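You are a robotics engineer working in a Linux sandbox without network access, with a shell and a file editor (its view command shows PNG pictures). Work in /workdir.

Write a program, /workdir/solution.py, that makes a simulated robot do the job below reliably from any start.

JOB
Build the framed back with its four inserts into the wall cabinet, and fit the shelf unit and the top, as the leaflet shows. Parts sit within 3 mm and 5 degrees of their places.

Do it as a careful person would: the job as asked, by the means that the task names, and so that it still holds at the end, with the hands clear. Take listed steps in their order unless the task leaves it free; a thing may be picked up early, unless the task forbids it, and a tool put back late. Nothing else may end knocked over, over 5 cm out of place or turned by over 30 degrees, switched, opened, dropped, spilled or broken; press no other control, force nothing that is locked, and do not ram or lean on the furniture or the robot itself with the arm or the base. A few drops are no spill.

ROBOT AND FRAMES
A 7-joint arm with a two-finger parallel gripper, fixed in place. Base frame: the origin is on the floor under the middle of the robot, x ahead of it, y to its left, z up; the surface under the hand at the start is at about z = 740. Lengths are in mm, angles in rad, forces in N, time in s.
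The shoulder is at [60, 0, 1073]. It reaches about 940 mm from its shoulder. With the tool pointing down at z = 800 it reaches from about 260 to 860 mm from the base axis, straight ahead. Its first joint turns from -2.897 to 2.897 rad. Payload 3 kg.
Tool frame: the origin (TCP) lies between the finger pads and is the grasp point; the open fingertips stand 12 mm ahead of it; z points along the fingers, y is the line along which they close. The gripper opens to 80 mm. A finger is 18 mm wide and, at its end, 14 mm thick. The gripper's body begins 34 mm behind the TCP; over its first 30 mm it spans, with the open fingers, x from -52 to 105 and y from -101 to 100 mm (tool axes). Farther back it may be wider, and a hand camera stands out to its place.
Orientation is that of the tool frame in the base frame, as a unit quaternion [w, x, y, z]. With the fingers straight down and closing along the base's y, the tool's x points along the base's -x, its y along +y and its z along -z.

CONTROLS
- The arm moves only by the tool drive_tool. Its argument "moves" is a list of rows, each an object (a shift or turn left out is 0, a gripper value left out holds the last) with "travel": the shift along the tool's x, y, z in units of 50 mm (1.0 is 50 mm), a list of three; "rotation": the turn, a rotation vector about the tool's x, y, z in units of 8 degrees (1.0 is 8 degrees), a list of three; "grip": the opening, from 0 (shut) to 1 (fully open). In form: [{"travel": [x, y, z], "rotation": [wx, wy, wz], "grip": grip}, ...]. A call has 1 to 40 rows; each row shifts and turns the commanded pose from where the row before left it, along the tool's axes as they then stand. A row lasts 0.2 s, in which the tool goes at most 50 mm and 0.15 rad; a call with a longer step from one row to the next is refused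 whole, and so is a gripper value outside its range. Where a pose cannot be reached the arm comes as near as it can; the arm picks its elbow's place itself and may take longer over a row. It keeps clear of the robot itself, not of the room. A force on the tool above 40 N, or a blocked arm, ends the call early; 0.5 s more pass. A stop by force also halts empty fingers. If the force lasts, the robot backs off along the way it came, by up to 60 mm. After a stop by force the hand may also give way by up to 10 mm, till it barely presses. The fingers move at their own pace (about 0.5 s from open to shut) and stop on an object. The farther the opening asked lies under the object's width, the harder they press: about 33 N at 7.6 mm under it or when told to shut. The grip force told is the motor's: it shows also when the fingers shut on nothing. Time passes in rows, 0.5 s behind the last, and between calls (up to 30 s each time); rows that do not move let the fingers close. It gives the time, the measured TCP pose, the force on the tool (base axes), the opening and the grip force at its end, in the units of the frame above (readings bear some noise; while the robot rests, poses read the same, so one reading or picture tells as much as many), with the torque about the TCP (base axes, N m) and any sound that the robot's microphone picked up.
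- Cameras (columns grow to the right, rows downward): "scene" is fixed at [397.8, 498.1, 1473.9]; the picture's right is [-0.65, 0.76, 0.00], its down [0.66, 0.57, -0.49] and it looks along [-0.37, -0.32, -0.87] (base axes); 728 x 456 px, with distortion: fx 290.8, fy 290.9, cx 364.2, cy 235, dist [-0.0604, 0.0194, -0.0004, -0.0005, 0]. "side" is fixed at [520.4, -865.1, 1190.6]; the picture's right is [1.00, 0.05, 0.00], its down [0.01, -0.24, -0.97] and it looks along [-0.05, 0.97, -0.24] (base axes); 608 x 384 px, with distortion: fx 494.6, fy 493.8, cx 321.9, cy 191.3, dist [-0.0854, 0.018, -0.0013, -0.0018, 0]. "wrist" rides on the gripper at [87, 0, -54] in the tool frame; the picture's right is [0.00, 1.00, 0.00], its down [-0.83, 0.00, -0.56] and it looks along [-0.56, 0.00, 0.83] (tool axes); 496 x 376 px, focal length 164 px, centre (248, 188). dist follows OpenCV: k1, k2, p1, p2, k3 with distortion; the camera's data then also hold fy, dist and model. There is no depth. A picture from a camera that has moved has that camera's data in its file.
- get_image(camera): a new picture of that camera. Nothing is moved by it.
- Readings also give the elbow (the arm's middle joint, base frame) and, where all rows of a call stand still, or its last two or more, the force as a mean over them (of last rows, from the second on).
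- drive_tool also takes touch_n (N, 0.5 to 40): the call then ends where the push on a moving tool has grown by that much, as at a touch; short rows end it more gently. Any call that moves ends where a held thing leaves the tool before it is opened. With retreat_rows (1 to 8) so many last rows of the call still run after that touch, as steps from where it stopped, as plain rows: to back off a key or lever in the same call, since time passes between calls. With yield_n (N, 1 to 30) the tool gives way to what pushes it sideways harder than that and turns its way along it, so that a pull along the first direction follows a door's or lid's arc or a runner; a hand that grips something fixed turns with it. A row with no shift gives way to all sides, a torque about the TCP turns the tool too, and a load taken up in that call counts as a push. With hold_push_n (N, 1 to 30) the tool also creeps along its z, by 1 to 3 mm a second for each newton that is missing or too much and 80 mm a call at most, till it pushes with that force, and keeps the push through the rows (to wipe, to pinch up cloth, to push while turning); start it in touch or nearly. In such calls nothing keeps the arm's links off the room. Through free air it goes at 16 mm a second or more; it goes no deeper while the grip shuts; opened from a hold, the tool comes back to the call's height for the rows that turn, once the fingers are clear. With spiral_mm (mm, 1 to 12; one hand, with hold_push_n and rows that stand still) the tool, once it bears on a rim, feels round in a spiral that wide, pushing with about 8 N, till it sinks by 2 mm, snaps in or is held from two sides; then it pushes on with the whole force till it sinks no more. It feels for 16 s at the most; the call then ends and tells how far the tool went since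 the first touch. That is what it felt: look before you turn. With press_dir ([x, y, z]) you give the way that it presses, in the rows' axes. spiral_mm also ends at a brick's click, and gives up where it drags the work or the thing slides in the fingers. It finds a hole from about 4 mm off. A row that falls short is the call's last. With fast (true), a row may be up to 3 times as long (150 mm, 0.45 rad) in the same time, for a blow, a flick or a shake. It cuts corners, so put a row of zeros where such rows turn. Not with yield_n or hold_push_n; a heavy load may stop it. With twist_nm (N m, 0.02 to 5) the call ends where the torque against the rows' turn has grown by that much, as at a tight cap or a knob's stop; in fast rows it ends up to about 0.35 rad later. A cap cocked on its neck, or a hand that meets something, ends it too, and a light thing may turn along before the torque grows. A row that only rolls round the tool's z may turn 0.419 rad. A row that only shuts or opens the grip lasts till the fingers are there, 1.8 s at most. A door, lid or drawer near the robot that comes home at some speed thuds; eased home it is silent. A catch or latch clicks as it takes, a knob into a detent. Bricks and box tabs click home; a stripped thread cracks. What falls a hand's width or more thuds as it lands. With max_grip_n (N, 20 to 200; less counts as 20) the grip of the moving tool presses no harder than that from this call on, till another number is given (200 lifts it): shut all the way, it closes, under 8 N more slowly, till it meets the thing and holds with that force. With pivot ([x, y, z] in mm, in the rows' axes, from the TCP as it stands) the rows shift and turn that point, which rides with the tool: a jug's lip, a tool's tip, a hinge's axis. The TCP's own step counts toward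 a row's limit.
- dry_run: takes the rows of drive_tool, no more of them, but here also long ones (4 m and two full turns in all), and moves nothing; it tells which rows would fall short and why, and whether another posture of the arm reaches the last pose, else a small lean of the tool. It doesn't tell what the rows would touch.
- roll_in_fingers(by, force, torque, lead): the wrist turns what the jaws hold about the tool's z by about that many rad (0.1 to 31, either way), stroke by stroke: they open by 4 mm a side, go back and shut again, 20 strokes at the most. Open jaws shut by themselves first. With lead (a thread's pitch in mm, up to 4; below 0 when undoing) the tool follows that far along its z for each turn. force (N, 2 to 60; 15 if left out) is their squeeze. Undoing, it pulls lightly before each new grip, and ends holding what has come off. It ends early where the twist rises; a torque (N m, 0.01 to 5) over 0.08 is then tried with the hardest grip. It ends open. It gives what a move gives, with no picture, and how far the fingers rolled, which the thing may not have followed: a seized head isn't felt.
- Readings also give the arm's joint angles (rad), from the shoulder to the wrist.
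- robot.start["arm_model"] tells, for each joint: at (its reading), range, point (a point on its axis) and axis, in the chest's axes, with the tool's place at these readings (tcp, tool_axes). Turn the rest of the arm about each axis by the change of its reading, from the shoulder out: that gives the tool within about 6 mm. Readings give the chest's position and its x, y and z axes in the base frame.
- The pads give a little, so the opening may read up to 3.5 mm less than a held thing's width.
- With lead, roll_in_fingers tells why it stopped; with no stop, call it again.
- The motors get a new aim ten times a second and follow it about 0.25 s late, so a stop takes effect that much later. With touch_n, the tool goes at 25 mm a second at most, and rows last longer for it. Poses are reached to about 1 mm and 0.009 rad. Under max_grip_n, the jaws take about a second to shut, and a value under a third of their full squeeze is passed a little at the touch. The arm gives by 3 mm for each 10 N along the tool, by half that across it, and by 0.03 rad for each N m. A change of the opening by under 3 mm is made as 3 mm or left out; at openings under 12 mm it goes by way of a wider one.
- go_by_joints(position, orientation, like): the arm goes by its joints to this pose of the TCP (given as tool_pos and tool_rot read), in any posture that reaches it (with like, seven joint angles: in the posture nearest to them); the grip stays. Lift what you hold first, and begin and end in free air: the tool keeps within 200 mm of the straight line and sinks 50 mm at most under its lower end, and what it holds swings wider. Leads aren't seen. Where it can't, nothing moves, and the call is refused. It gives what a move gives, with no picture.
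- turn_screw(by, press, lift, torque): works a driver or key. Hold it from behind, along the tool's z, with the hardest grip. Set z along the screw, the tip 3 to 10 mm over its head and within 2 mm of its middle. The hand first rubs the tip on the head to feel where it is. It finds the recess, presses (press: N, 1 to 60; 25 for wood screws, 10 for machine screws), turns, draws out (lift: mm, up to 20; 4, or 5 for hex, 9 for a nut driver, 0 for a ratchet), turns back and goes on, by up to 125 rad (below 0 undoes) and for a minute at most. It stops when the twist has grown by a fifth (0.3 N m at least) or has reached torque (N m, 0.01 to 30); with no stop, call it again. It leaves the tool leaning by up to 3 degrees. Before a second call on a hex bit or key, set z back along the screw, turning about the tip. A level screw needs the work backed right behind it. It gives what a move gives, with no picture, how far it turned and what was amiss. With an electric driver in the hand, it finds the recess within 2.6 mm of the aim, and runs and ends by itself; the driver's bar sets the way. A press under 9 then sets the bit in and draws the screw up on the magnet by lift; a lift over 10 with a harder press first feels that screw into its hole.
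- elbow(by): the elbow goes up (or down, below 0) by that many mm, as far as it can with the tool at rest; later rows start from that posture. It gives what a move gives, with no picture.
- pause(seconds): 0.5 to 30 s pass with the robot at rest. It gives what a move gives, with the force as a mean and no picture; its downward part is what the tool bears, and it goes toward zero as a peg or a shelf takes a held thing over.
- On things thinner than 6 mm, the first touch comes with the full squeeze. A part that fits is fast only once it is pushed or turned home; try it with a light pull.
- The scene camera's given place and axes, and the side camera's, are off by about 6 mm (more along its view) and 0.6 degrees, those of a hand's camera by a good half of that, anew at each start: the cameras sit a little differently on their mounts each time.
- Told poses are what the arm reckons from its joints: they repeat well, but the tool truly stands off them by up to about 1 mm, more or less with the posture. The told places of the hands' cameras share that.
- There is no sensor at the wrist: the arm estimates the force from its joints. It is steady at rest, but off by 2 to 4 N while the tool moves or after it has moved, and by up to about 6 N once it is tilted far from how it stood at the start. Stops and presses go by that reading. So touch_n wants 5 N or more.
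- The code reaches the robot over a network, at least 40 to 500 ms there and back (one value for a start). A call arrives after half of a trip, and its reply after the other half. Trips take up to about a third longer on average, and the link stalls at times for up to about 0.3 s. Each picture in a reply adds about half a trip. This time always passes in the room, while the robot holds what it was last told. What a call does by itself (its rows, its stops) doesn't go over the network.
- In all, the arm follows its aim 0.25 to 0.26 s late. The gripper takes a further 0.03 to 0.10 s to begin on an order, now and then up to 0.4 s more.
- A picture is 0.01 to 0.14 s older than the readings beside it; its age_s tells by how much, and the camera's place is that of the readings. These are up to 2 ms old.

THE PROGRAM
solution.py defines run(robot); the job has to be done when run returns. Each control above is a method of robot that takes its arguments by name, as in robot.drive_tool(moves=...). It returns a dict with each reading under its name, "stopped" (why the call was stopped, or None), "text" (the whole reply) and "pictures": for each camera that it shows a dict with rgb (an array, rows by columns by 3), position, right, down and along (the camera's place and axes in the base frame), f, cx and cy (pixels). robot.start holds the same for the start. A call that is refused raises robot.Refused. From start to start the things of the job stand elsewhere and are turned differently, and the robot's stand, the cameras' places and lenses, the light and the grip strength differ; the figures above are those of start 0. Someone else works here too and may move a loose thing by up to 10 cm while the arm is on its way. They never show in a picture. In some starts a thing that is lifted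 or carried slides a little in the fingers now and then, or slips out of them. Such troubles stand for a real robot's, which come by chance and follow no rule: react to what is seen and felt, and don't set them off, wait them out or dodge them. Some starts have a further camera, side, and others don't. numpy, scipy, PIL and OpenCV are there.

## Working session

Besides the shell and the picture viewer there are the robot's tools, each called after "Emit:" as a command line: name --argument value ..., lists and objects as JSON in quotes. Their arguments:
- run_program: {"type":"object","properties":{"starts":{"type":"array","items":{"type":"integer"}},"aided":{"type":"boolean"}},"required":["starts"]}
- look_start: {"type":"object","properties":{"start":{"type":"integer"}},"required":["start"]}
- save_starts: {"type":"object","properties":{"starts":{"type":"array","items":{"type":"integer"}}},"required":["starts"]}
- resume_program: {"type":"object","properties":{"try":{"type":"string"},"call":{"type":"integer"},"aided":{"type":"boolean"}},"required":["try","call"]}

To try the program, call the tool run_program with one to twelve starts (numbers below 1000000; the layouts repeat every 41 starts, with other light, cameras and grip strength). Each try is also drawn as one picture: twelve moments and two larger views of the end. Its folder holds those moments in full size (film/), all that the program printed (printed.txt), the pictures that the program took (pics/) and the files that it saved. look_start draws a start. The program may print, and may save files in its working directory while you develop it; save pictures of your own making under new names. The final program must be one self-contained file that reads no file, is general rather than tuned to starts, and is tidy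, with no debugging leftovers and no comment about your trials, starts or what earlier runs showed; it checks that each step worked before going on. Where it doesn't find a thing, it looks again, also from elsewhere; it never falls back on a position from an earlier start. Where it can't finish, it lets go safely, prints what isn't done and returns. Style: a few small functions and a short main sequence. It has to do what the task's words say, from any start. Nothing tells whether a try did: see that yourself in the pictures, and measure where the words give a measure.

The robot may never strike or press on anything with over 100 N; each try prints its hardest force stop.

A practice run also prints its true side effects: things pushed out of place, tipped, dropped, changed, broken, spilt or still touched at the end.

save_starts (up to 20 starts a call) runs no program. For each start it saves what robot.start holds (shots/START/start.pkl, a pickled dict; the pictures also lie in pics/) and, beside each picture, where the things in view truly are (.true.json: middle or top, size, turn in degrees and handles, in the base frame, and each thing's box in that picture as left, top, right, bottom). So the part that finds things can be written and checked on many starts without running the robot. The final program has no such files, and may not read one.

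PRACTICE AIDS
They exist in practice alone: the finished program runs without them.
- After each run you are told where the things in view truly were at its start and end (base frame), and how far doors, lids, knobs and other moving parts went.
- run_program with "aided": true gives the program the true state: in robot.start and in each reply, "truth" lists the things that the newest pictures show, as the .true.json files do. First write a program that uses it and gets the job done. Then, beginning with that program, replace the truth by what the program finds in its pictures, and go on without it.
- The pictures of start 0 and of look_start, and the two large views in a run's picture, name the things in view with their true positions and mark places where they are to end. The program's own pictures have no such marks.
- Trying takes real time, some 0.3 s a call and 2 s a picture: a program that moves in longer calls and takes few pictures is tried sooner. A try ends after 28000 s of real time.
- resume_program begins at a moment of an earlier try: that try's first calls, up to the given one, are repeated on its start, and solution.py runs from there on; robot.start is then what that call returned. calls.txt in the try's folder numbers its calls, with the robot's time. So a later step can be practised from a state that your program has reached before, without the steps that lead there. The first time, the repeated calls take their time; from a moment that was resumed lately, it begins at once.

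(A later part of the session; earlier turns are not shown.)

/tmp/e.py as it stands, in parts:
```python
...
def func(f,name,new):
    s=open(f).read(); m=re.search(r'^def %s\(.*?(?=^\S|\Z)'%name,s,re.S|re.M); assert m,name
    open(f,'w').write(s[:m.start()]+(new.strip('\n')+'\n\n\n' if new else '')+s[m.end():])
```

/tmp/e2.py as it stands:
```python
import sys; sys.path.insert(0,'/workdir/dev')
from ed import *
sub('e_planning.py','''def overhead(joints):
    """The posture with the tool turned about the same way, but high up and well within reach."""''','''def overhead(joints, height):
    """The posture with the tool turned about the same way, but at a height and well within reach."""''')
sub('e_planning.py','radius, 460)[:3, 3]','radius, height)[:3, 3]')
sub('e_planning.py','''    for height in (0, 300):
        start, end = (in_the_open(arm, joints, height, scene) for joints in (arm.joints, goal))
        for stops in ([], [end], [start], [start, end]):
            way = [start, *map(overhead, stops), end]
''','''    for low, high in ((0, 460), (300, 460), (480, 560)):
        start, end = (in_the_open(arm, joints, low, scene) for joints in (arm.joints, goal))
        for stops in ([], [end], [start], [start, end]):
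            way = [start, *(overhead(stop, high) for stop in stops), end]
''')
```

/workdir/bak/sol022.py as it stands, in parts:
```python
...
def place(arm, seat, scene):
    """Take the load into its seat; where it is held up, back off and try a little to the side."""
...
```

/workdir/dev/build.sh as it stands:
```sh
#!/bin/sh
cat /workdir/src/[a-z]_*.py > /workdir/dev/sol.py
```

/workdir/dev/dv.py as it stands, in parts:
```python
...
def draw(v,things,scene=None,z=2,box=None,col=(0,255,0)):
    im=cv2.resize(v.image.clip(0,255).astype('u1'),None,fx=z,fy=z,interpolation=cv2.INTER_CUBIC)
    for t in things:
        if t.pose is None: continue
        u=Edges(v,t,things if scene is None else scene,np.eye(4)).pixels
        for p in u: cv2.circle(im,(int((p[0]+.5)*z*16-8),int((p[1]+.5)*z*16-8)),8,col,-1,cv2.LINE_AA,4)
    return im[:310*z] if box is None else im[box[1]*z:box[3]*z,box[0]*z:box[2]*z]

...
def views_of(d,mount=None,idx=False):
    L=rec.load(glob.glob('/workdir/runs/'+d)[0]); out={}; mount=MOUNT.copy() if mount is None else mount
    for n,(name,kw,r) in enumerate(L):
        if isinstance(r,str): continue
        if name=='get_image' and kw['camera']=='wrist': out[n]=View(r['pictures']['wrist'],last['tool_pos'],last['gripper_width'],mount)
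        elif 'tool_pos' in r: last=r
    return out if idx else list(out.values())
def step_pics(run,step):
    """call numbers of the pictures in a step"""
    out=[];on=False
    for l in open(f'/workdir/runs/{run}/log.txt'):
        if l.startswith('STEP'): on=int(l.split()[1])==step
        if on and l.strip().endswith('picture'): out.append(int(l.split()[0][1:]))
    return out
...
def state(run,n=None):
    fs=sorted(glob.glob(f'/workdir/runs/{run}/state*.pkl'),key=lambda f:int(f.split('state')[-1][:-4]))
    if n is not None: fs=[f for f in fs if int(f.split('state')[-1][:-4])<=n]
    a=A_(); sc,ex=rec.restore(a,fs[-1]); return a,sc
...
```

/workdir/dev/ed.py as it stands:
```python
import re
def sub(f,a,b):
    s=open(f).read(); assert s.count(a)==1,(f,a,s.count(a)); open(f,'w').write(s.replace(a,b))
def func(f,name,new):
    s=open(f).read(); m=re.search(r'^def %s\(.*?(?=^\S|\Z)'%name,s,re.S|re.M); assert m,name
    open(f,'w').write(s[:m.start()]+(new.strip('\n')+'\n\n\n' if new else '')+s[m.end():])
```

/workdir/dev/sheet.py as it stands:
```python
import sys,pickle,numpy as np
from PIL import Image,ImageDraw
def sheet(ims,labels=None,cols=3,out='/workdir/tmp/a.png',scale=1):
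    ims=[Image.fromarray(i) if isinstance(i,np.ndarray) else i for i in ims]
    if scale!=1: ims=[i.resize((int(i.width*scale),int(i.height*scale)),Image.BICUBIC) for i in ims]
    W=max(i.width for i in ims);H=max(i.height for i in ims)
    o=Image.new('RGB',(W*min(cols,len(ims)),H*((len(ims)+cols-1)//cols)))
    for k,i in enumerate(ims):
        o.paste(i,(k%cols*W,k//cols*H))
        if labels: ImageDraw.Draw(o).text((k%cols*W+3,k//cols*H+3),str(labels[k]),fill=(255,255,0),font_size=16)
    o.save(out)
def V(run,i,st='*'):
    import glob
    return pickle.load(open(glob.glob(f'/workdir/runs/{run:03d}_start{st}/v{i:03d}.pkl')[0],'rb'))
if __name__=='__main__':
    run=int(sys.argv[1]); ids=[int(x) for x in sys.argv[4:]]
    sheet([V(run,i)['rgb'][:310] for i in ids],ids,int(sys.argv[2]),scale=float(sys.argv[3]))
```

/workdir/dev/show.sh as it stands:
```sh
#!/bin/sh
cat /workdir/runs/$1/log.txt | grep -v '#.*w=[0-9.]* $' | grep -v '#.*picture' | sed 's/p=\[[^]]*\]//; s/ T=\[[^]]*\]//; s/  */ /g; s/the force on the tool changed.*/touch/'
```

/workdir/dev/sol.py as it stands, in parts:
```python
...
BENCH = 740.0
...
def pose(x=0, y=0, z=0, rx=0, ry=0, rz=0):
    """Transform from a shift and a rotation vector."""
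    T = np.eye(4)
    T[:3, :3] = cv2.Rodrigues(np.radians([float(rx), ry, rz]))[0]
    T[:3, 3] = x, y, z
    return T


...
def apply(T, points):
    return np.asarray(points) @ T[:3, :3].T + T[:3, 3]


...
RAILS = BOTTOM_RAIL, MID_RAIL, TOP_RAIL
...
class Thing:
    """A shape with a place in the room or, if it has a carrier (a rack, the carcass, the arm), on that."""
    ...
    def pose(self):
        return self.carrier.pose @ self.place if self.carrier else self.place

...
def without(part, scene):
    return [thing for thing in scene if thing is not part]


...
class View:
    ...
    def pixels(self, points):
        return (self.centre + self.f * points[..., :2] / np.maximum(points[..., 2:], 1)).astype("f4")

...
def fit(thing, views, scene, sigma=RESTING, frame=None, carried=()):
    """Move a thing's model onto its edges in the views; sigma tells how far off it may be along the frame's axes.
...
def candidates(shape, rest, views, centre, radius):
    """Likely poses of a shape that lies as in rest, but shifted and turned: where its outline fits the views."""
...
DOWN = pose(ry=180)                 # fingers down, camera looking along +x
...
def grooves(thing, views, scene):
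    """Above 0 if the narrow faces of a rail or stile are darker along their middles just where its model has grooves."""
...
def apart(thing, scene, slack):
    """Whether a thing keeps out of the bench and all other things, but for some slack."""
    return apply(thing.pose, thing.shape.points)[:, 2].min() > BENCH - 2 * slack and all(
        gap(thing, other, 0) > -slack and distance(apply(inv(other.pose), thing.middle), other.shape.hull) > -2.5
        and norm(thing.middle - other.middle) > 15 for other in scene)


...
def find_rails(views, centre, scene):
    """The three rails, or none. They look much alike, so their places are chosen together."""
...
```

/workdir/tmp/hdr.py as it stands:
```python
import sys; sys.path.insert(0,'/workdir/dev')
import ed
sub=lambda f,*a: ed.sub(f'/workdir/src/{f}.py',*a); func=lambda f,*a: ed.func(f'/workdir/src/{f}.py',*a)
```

```bash
cd /workdir && (cat tmp/hdr.py; cat <<'E'
func('d_survey','find_rails','''def find_rails(views, centre, scene):
    """The three rails, or none. They look much alike, so their places are chosen together."""
    options = [], [], []
    for shape, found in zip(RAILS, options):
        for likeness, guess in candidates(shape, pose(z=BENCH), views, centre, 560):
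            rail = Thing(shape, guess)
            if apart(rail, scene, 8) and (merit := likeness + fit(rail, views, scene)) > 0.95 and apart(rail, scene, 3.5):
                found.append((merit + np.clip(grooves(rail, views, scene), -2, 2) / 7, rail))
    trios = sorted(itertools.product(*options), key=lambda trio: -sum(merit for merit, _ in trio))
    trios = ([rail for _, rail in trio] for trio in trios)
    return next((rails for rails in trios if all(apart(rail, without(rail, rails), 3.5) for rail in rails)), [])
''')
E
) > tmp/e2.py; python3 tmp/e2.py && dev/build.sh; dev/show.sh 036_start325 | grep -n '^STEP\|^!\|^ hold\|^ shift' | cut -c1-130
```

```text
20:STEP 0 bottom rail
21: hold bottom rail 6.2 [-25. 0. -25. 0. 12. 0.] [0. 0. 0. 0. 0. 0.]
53:STEP 1 stile
54: hold stile 4.2 [ 12. 0. -143. 0. -12. 0.] [0. 0. 0. 0. 0. 0.]
82:STEP 2 stile
83: hold stile 3.1 [ 12. 0. -143. 0. -12. 0.] [0. 0. 0. 0. 0. 0.]
109: shift top 0.0 [ -0. -46. -28. 0. 0. 0.] [0. 0. 0. 0. 0. 0.] [-0.03 34.93 -0.09 -0.22 0.09 -0. ] 0.5
116:STEP 3 muntin
117: hold muntin 2.5 [ -0. 0. -60. 0. 12. 0.] [0. 0. 0. 0. 0. 0.]
140:STEP 4 insert
141: hold insert 6.7 [ 30. 0. -58. 0. -12. 0.] [0. 0. 0. 0. 0. 0.]
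214:! withdraw
299:! put back
312: hold insert 6.9 [ 30. 0. -58. 0. -12. 0.] [0. 0. 0. 0. 0. 0.]
330:! found again insert [ 15.73 -7.2 57.65 6.04 -90.19 -5.92] [ 0.99 0.13 -0.01]
346:! measured insert [ 15.79 -6.63 57.89 6.43 -90.17 -5.87] [ 0.99 0.13 -0.01]
347: hold insert 6.1 [-39.5 0. -61. 0. 42. 0. ] [0. 0. 0. 0. 0. 0.]
391:! withdraw
440:! put back
480:! withdraw
527: hold insert 6.1 [-39.5 0. -61. 0. 42. 0. ] [0. 0. 0. 0. 0. 0.]
543:! stood up insert 0
544: hold insert 6.9 [ -30. 0. -58. -18.82 -0. -179.01] [0. 0. 0. 0. 0. 0.]
584:STEP 5 insert
585: hold insert 10.1 [ 30. 0. -58. 0. -12. 0.] [0. 0. 0. 0. 0. 0.]
662:! withdraw
719:! put back
732: hold insert 8.7 [ 30. 0. -58. 0. -12. 0.] [0. 0. 0. 0. 0. 0.]
756:! found again insert [51.16 -4.58 13.56 89.96 -4.11 -4.1 ] [ 0. 1. -0.]
783:! measured insert [51.1 -4.44 14.1 90. -4.02 -4. ] [ 0. 1. -0.]
784: hold insert 1.9 [ 15. 0. -46. 0. 0. 0.] [0. 0. 0. 0. 0. 0.]
826:STEP 6 middle rail
827: hold middle rail 2.8 [ 25. 0. -25. -0. -0. -180.] [0. 0. 0. 0. 0. 0.]
857:STEP 7 shelf unit
858: hold shelf unit 0.0 [ 67. 0. -88. -0. 0. -90.] [0. 0. 0. 0. 0. 0.]
878:STEP 8 muntin
879: hold muntin 0.0 [ -0. 0. -54. -0. -0. -180.] [0. 0. 0. 0. 0. 0.]
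902:STEP 9 insert
903: hold insert 7.5 [ 35.5 13.74 -34.5 -39.46 -102.8 102.8 ] [0. 0. 0. 0. 0. 0.]
918:! stood up insert 2
919: hold insert 5.7 [ 39.5 0. -22. -0. -138. -0. ] [0. 0. 0. 0. 0. 0.]
955:! found again insert [ 0.75 -7.3 0.02 -0.18 -0.31 7.47] [-0.99 0.13 0. ]
971:! measured insert [ 0.29 -7.1 -0.32 -0.26 0.26 7.73] [-0.99 0.13 -0.01]
972: hold insert 5.7 [ 39.5 0. -22. -0. -138. -0. ] [0. 0. 0. 0. 0. 0.]
987:! stood up insert 0
988: hold insert 1.2 [ 15. 0. -46. 0. -12. 0.] [0. 0. 0. 0. 0. 0.]
1036:STEP 10 insert
1037: hold insert 0.0 [ -0. 0. -46. 0. 0. 0.] [0. 0. 0. 0. 0. 0.]
1070:STEP 11 top rail
1071: hold top rail 2.8 [ 25. 0. -25. 0. 0. 0.] [0. 0. 0. 0. 0. 0.]
1103:STEP 12 top
1104: hold top 1.4 [ -0. -46. -28. -0. -0. -180.] [0. 0. 0. 0. 0. 0.]
1123:! end
```

```bash
cd /workdir && dev/show.sh 036_start325 | sed -n '140,330p' | grep -v 'fit carcass\|^ held\|travel' | cut -c1-110 | awk '/^ at/ && $0 !~ /STOP/ {last=$0; next} {if (last!="" && $0 ~ /slip|end/) print last; last=""; print}' | head -130
```

```text
STEP 4 insert
 hold insert 6.7 [ 30. 0. -58. 0. -12. 0.] [0. 0. 0. 0. 0. 0.]
 watch [('shelf unit', 0.87)]
 far fit 0.87 [ 0.37 0.31 -0.25 -0.05 -0.06 0.01]
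 near fit 0.85 [ 0.15 0.06 -0.05 0.02 -0.02 -0.01]
 gripped 4.2 [-0.04 0.14 0.3 0.17 0.14 0.18]
 slip [-3.5 7.2] 0.69 0.57 +0.01
 slip [-1.75 2.6 ] 0.63 0.33 +0.00
 at [ 2. 0. 145. 0. 0. 0.] [ 2.2 -0.18 144.48 -0.24 -0.01 -0.16] 
 end [ 1.89 0.09 144.62 -0.16 -0.03 -0.13] left 144.7
 at [-1. 0. 70. 0. 0. 0.] [-0.92 -0.21 70.03 -0.22 -0.01 -0.19] 
 end [-0.68 0.19 70.13 0.08 -0.04 -0.12] left 70.2
 at [-1. 0. 59. 0. 0. 0.] [-0.58 0.55 58.34 0.01 -0.01 -0.18] 
 end [-0.35 0.6 58.59 0.27 -0.02 -0.1 ] left 58.6
 #250 drive t=443.0 F=[0.7, -0.3, -0.2] w=3.5 stopped in row 3: touch
 at [ 0. 0. -3. 0. 0. 0.] [ 0.14 0.92 12.67 0.29 0.14 -0.07] STOP
 #252 drive t=447.5 F=[0.8, -0.1, 0.7] w=3.5 stopped in row 2: touch
 at [ 0. 0. -3. 0. 0. 0.] [ 0.1 0.69 12.18 -0.14 -0.03 -0.03] STOP
 end [ 0.85 0.92 12.51 0.04 -0.05 0.06] left 12.6
 RETRY
 #259 drive t=454.6 F=[0.6, -0.3, 3.9] w=3.5 stopped in row 2: touch
 at [ 0. -0.9 -3. 0. 0. 0. ] [ 0.39 -0.35 12.23 -0.11 -0.03 0.04] STOP
 #261 drive t=459.2 F=[1.4, -0.6, 0.4] w=3.5 stopped in row 3: touch
 at [ 0. -0.9 -3. 0. 0. 0. ] [-0.34 -0.1 12.04 0.24 -0.01 -0. ] STOP
 end [-0.25 -0.08 12.23 0.25 -0.07 0.07] left 12.3
 RETRY
 #268 drive t=466.2 F=[0.7, 0.8, 1.4] w=3.8 stopped in row 3: touch
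 at [ 0. 0.7 -3. 0. 0. 0. ] [ 0.18 1.54 12.03 0.14 -0.05 -0. ] STOP
 #270 drive t=470.8 F=[1.3, -0.5, -0.2] w=3.5 stopped in row 3: touch
 at [ 0. 0.7 -3. 0. 0. 0. ] [ 0.32 1.12 11.83 0.14 -0.05 -0. ] STOP
 end [ 0.02 0.94 11.97 0.21 -0.05 0.05] left 12.0
 RETRY
 #277 drive t=477.7 F=[0.2, 0.0, 0.9] w=3.5 stopped in row 2: touch
 at [ 1. -0.3 -3. 0. 0. 0. ] [ 0.71 0.51 11.92 -0.36 0.24 0.02] STOP
 #279 drive t=482.3 F=[1.4, 0.2, -0.5] w=3.5 stopped in row 3: touch
 at [ 1. -0.3 -3. 0. 0. 0. ] [ 0.7 0.32 11.69 -0.21 0.18 0. ] STOP
 end [ 0.65 0.16 11.88 0.18 0.04 0.08] left 11.9
 RETRY
! withdraw
 slip [-3.25 7. ] 0.71 0.57 +0.02
 slip [0.75 0.4 ] 0.64 0.65 +0.03
 at [ 2. 0. 145. 0. 0. 0.] [ 2.51 -0.26 145.92 -0.11 0.26 -0.03] 
 slip [0. 2.4] 0.68 0.54 +0.14
 end [ 4.81 0.38 144.76 0.23 -2.07 0.06] left 146.8
 at [-1. 0. 70. 0. 0. 0.] [-1.7 0.49 71.56 0.11 0.63 -0.09] 
 slip [ 0.75 -6.4 ] 0.38 0.46 +0.05
 end [ 4.82 1.7 70.77 0.56 0.42 1.08] left 71.2
 RETRY
 at [-2. 0.4 70. 0. 0. 0. ] [-2.32 0.64 72.96 0.16 0.57 -0.05] 
 slip [0. 0.] 0.50 0.25 +0.00
 end [-0.94 1.12 72.8 0.25 0.51 0.34] left 73.3
 RETRY
 at [-1. -1.5 70. 0. 0. 0. ] [-0.96 -1.73 72.14 0.08 0.57 -0.22] 
 slip [ 0.75 -1.2 ] 0.48 0.47 +0.00
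 end [-0.19 -2.21 72.07 0.41 0.47 -0.24] left 72.6
 RETRY
 at [ 1.5 -0.3 70. 0. 0. 0. ] [ 1.46 0.25 70.92 0.21 0.01 -0.34] 
 slip [0.75 1. ] 0.46 0.25 +0.01
 end [ 1.48 -0.3 71.15 0.3 0.01 -0.44] left 71.2
 at [-1. 0. 59. 0. 0. 0.] [-1.11 0.85 63.28 0.42 1.36 -0.03] 
 slip [0.75 0.8 ] 0.39 0.25 +0.04
 end [ 1.47 2.35 63.06 0.54 1.26 0.58] left 64.3
 RETRY
 at [-2. 0.4 59. 0. 0. 0. ] [-2.11 0.83 62.92 0.19 0.99 0.07] 
 slip [-0.5 0. ] 0.46 0.25 +0.00
 end [ 2.49 0.74 62.64 -0.07 0.96 0.85] left 63.6
 RETRY
 at [-1. -1.5 59. 0. 0. 0. ] [-0.26 -1.43 62.74 0.22 1.12 0.03] 
 slip [0.75 5.6 ] 0.45 0.25 +0.05
 end [ 2.2 -0.77 62.58 0.3 1.03 0.44] left 63.6
 RETRY
 at [ 1.5 -0.3 59. 0. 0. 0. ] [ 1.23 0.51 62.25 0.15 1.17 -0.08] 
 slip [0.75 5.6 ] 0.49 0.25 +0.09
 end [ 9.22 0.09 59.94 0.04 -4.59 0.23] left 64.5
 RETRY
 at [-3.5 0. 59. 0. 0. 0. ] [-3.12 0.35 61.35 0.04 0.72 0.17] 
 slip [0. 0.2] 0.54 0.25 +0.00
 end [-2.85 0.26 61.55 -0.02 0.67 0.25] left 62.2
 RETRY
! put back
 slip [-9.75 -3.5 ] 0.66 0.25 +0.17
 slip [-1.25 3. ] 0.60 0.26 +0.00
 at [ 0. 0. -3. 0. 0. 0.] [-0.69 0.35 -3.71 -0.19 0.18 0.16] 
 end [-0.74 -0.07 -3.59 -0.27 0.19 0.23] left -3.4
 hold insert 6.9 [ 30. 0. -58. 0. -12. 0.] [0. 0. 0. 0. 0. 0.]
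 watch [('carcass', 0.8), ('shelf unit', 0.87)]
 far fit 0.58 [-0.3 -0.01 -0.37 -0.05 -0.01 -0.01]
 near fit 0.61 [ 0.08 0.07 0. -0.02 0.04 -0.04]
 #388 drive t=613.5 F=[0.6, 1.1, 0.7] w=12.8 stopped in row 5: touch
 watch [('carcass', 0.8), ('shelf unit', 0.79), ('top', 0.87)]
 insert 2 0.74 1.52 [678. 125. 800.] [-0.99 0.13 0. ]
 insert 3 0.73 1.54 [678. 125. 800.] [ 0.99 0.13 -0.01]
 insert 2 0.73 1.53 [678. 125. 800.] [-0.99 0.13 0. ]
 insert 3 0.71 1.51 [678. 125. 800.] [ 0.99 0.13 -0.01]
 insert 2 0.71 1.51 [678. 125. 800.] [-0.99 0.13 0. ]
 insert 2 0.71 1.52 [678. 125. 800.] [-0.99 0.13 0. ]
 insert 2 0.7 1.5 [678. 125. 800.] [-0.99 0.13 0. ]
 insert 2 0.68 1.46 [678. 125. 800.] [-0.99 0.13 0. ]
! found again insert [ 15.73 -7.2 57.65 6.04 -90.19 -5.92] [ 0.99 0.13 -0.01]
```

```bash
cd /workdir && cp dev/sol.py tmp/sol_new.py && cat bak/src_run036/[a-z]_*.py > tmp/old_cat.py; cat dev/build.sh; cd dev; python3 - <<'E'
from dv import *
run='036_start325'; a,sc=state(run); vs=views_of(run,a.mount,True); ids=step_pics(run,4)[:8]; print(ids)
ids=[ids[1],ids[2],ids[3],ids[5]]
sheet([draw(vs[i],[],z=6,box=(218,170,278,310)) for i in ids],ids,4)
E
```

```text
#!/bin/sh
cat /workdir/src/[a-z]_*.py > /workdir/dev/sol.py
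[212, 215, 224, 227, 230, 233, 238, 244]
```

View /workdir/tmp/a.png

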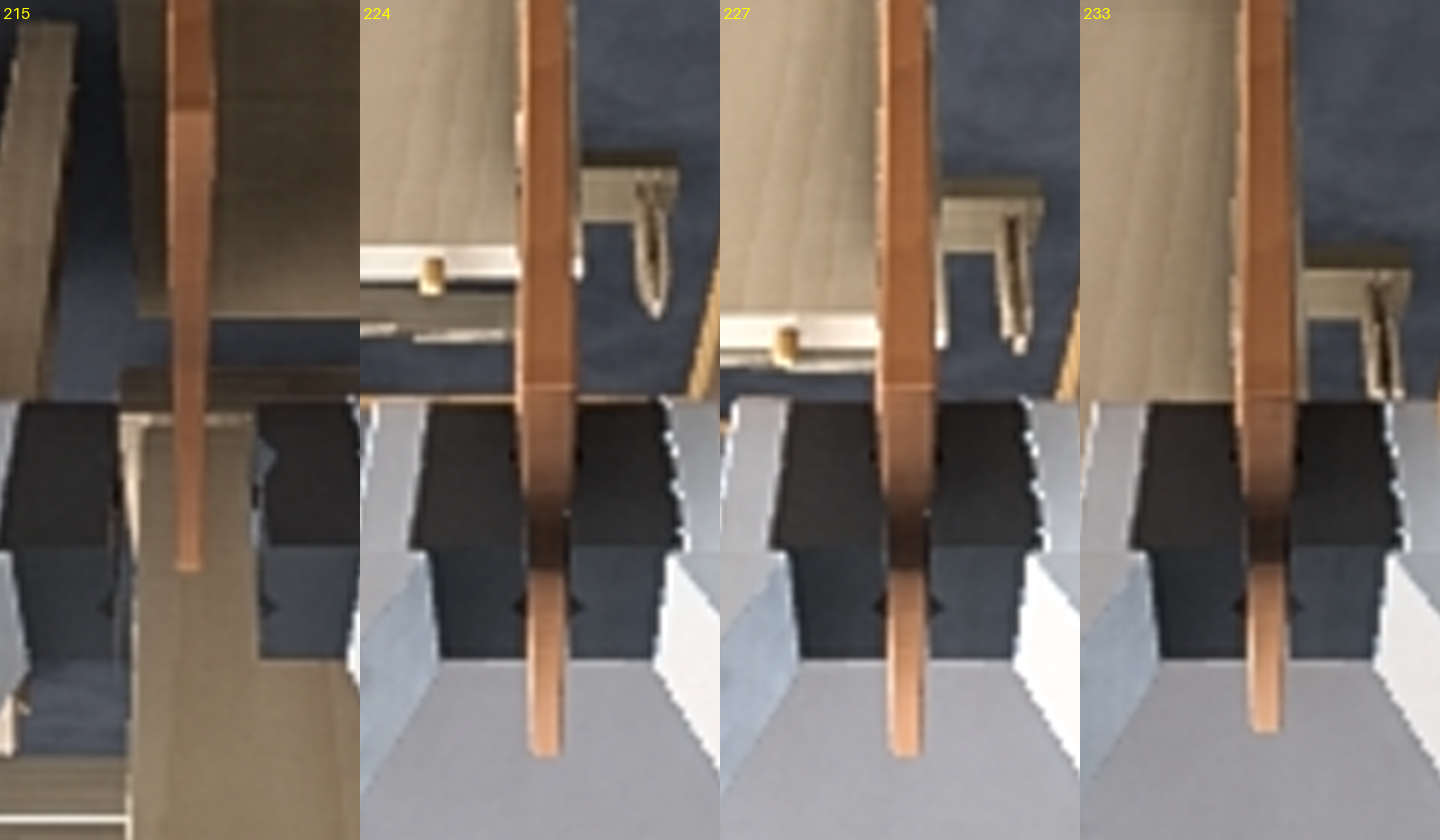

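```bash
cd /workdir/dev; python3 - <<'E'
from dv import *
run='036_start325'; a,sc=state(run); vs=views_of(run,a.mount,True); v=vs[227]
grasp=pose(30,0,58)@DOWN@pose(ry=-12); place=inv(grasp); pads=pose(*grasp[:3,3])
C=np.array([[57.5,0,69],[-57.5,0,69],[57.5,0,0]])
def rows(z,t): return v.pixels(apply(inv(v.mount)@place@pads@pose(z=z,ry=t)@inv(pads),C))[:,1]
print('still',rows(0,0),'found',rows(-3.5,7.2),'slide',rows(-12.5,0), 'seen 234.0, 295.7')
for tgt in ((234.0,295.7),(235.3,292)):
  r=least_squares(lambda x:rows(*x)[:2].astype(float)-tgt,[-5,0],diff_step=1e-2); print(r.x,rows(*r.x))
sheet([draw(vs[i],[],z=4,box=(208,90,288,330)) for i in (224,227,230,233,238,244)],[224,227,230,233,238,244],6)
E
```

```text
still [296.11  74.53 207.  ] found [283.83 119.06 196.22] slide [274.18  57.28 196.66] seen 234.0, 295.7
[0. 0.] [296.11  74.53 207.  ]
[0. 0.] [296.11  74.53 207.  ]
```

View /workdir/tmp/a.png

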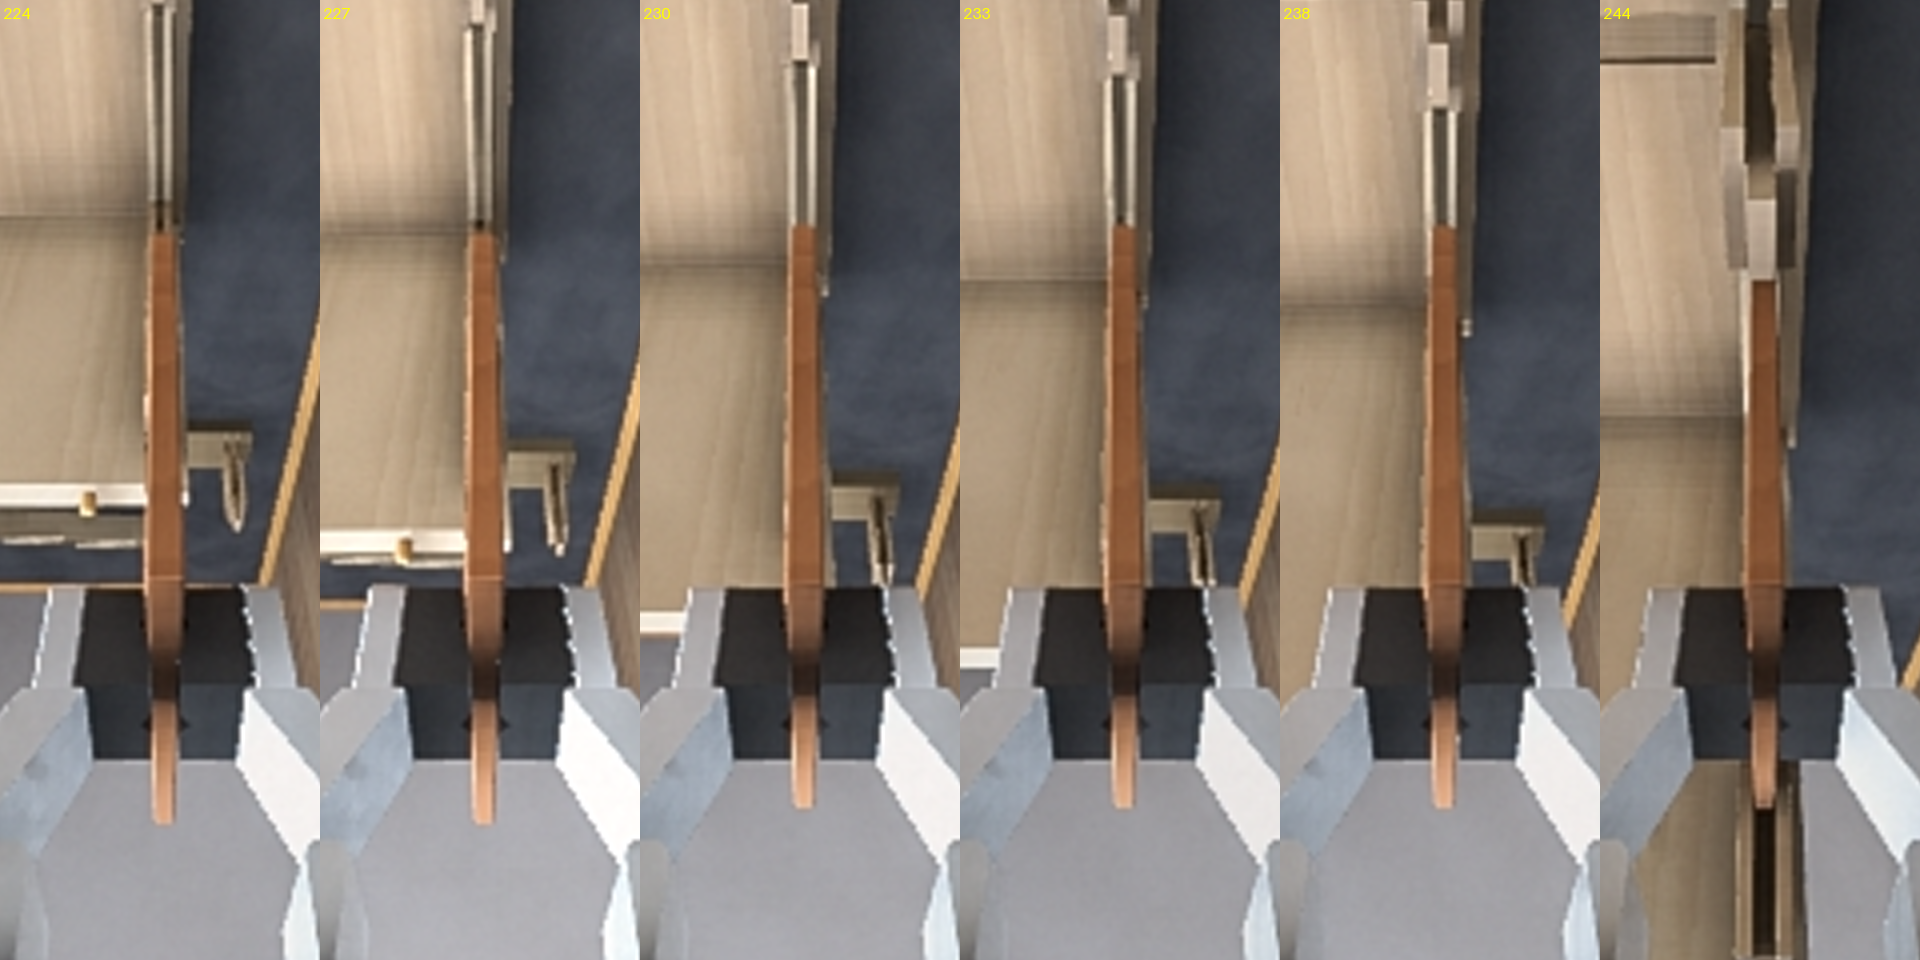

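```bash
cd /workdir/dev; python3 - <<'E'
from dv import *
run='036_start325'; a,sc=state(run); vs=views_of(run,a.mount,True); v=vs[227]
grasp=pose(-30,0,58)@DOWN@pose(ry=-12); place=inv(grasp); pads=pose(*grasp[:3,3])
C=np.array([[-57.5,0,69],[57.5,0,69],[-57.5,0,0]])
def rows(z,t):
    p=apply(inv(v.mount)@place@pads@pose(z=z,ry=t)@inv(pads),C); return v.centre[1]+v.f*p[:,1]/p[:,2]
print('still',rows(0,0),'found',rows(-3.5,7.2),'slide',rows(-12.5,0))
for tgt in ((234.0,295.7,148.5),(235.3,291.5,146),(235.3,291.5,160)):
  r=least_squares(lambda x:rows(*x)-tgt,[-5,0]); print(r.x,rows(*r.x),tgt)
E
```

```text
still [263.46 311.43 156.81] found [264.6  292.39 148.  ] slide [233.36 294.77 146.73]
[-11.95  -0.39] [234.06 296.2  147.49] (234.0, 295.7, 148.5)
[-12.5    1.59] [235.34 291.82 145.37] (235.3, 291.5, 146)
[-11.04  -0.38] [236.   297.34 148.16] (235.3, 291.5, 160)
```

```bash
cd /workdir; ls; wc -l src/*.py; cat dev/use.sh; cat dev/final.sh; cat tmp/hdr.py
```

```text
__pycache__
bak
dev
pics
runs
shots
solution.py
src
start0
tmp
  199 src/a_geometry.py
  304 src/b_vision.py
  159 src/c_arm.py
  181 src/d_survey.py
  263 src/e_planning.py
  190 src/f_handling.py
  314 src/g_placing.py
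   50 src/h_main.py
 1660 total
#!/bin/sh
# use.sh 'RESUME=...' 'STOP=3' ... : writes the dev solution.py
cd /workdir/dev; ./build.sh; cp wrapper.py ../solution.py; for a in "$@"; do echo "$a" >> ../solution.py; done
#!/bin/sh
# writes the self-contained solution.py
cd /workdir/dev; ./build.sh
python - <<'P'
import re
s=open('/workdir/dev/sol.py').read()
s=''.join(l for l in s.splitlines(True) if not re.match(r' *print\("(   |! )',l) and not l.rstrip().endswith('# dev'))
s=re.sub(r'\n{4,}','\n\n\n',s).rstrip()+'\n'
open('/workdir/solution.py','w').write(s)
P
python -m py_compile /workdir/solution.py; python -m pyflakes /workdir/solution.py 2>/dev/null; grep -c "" /workdir/solution.py; grep -n "print(" /workdir/solution.py
import sys; sys.path.insert(0,'/workdir/dev')
import ed
sub=lambda f,*a: ed.sub(f'/workdir/src/{f}.py',*a); func=lambda f,*a: ed.func(f'/workdir/src/{f}.py',*a)
```

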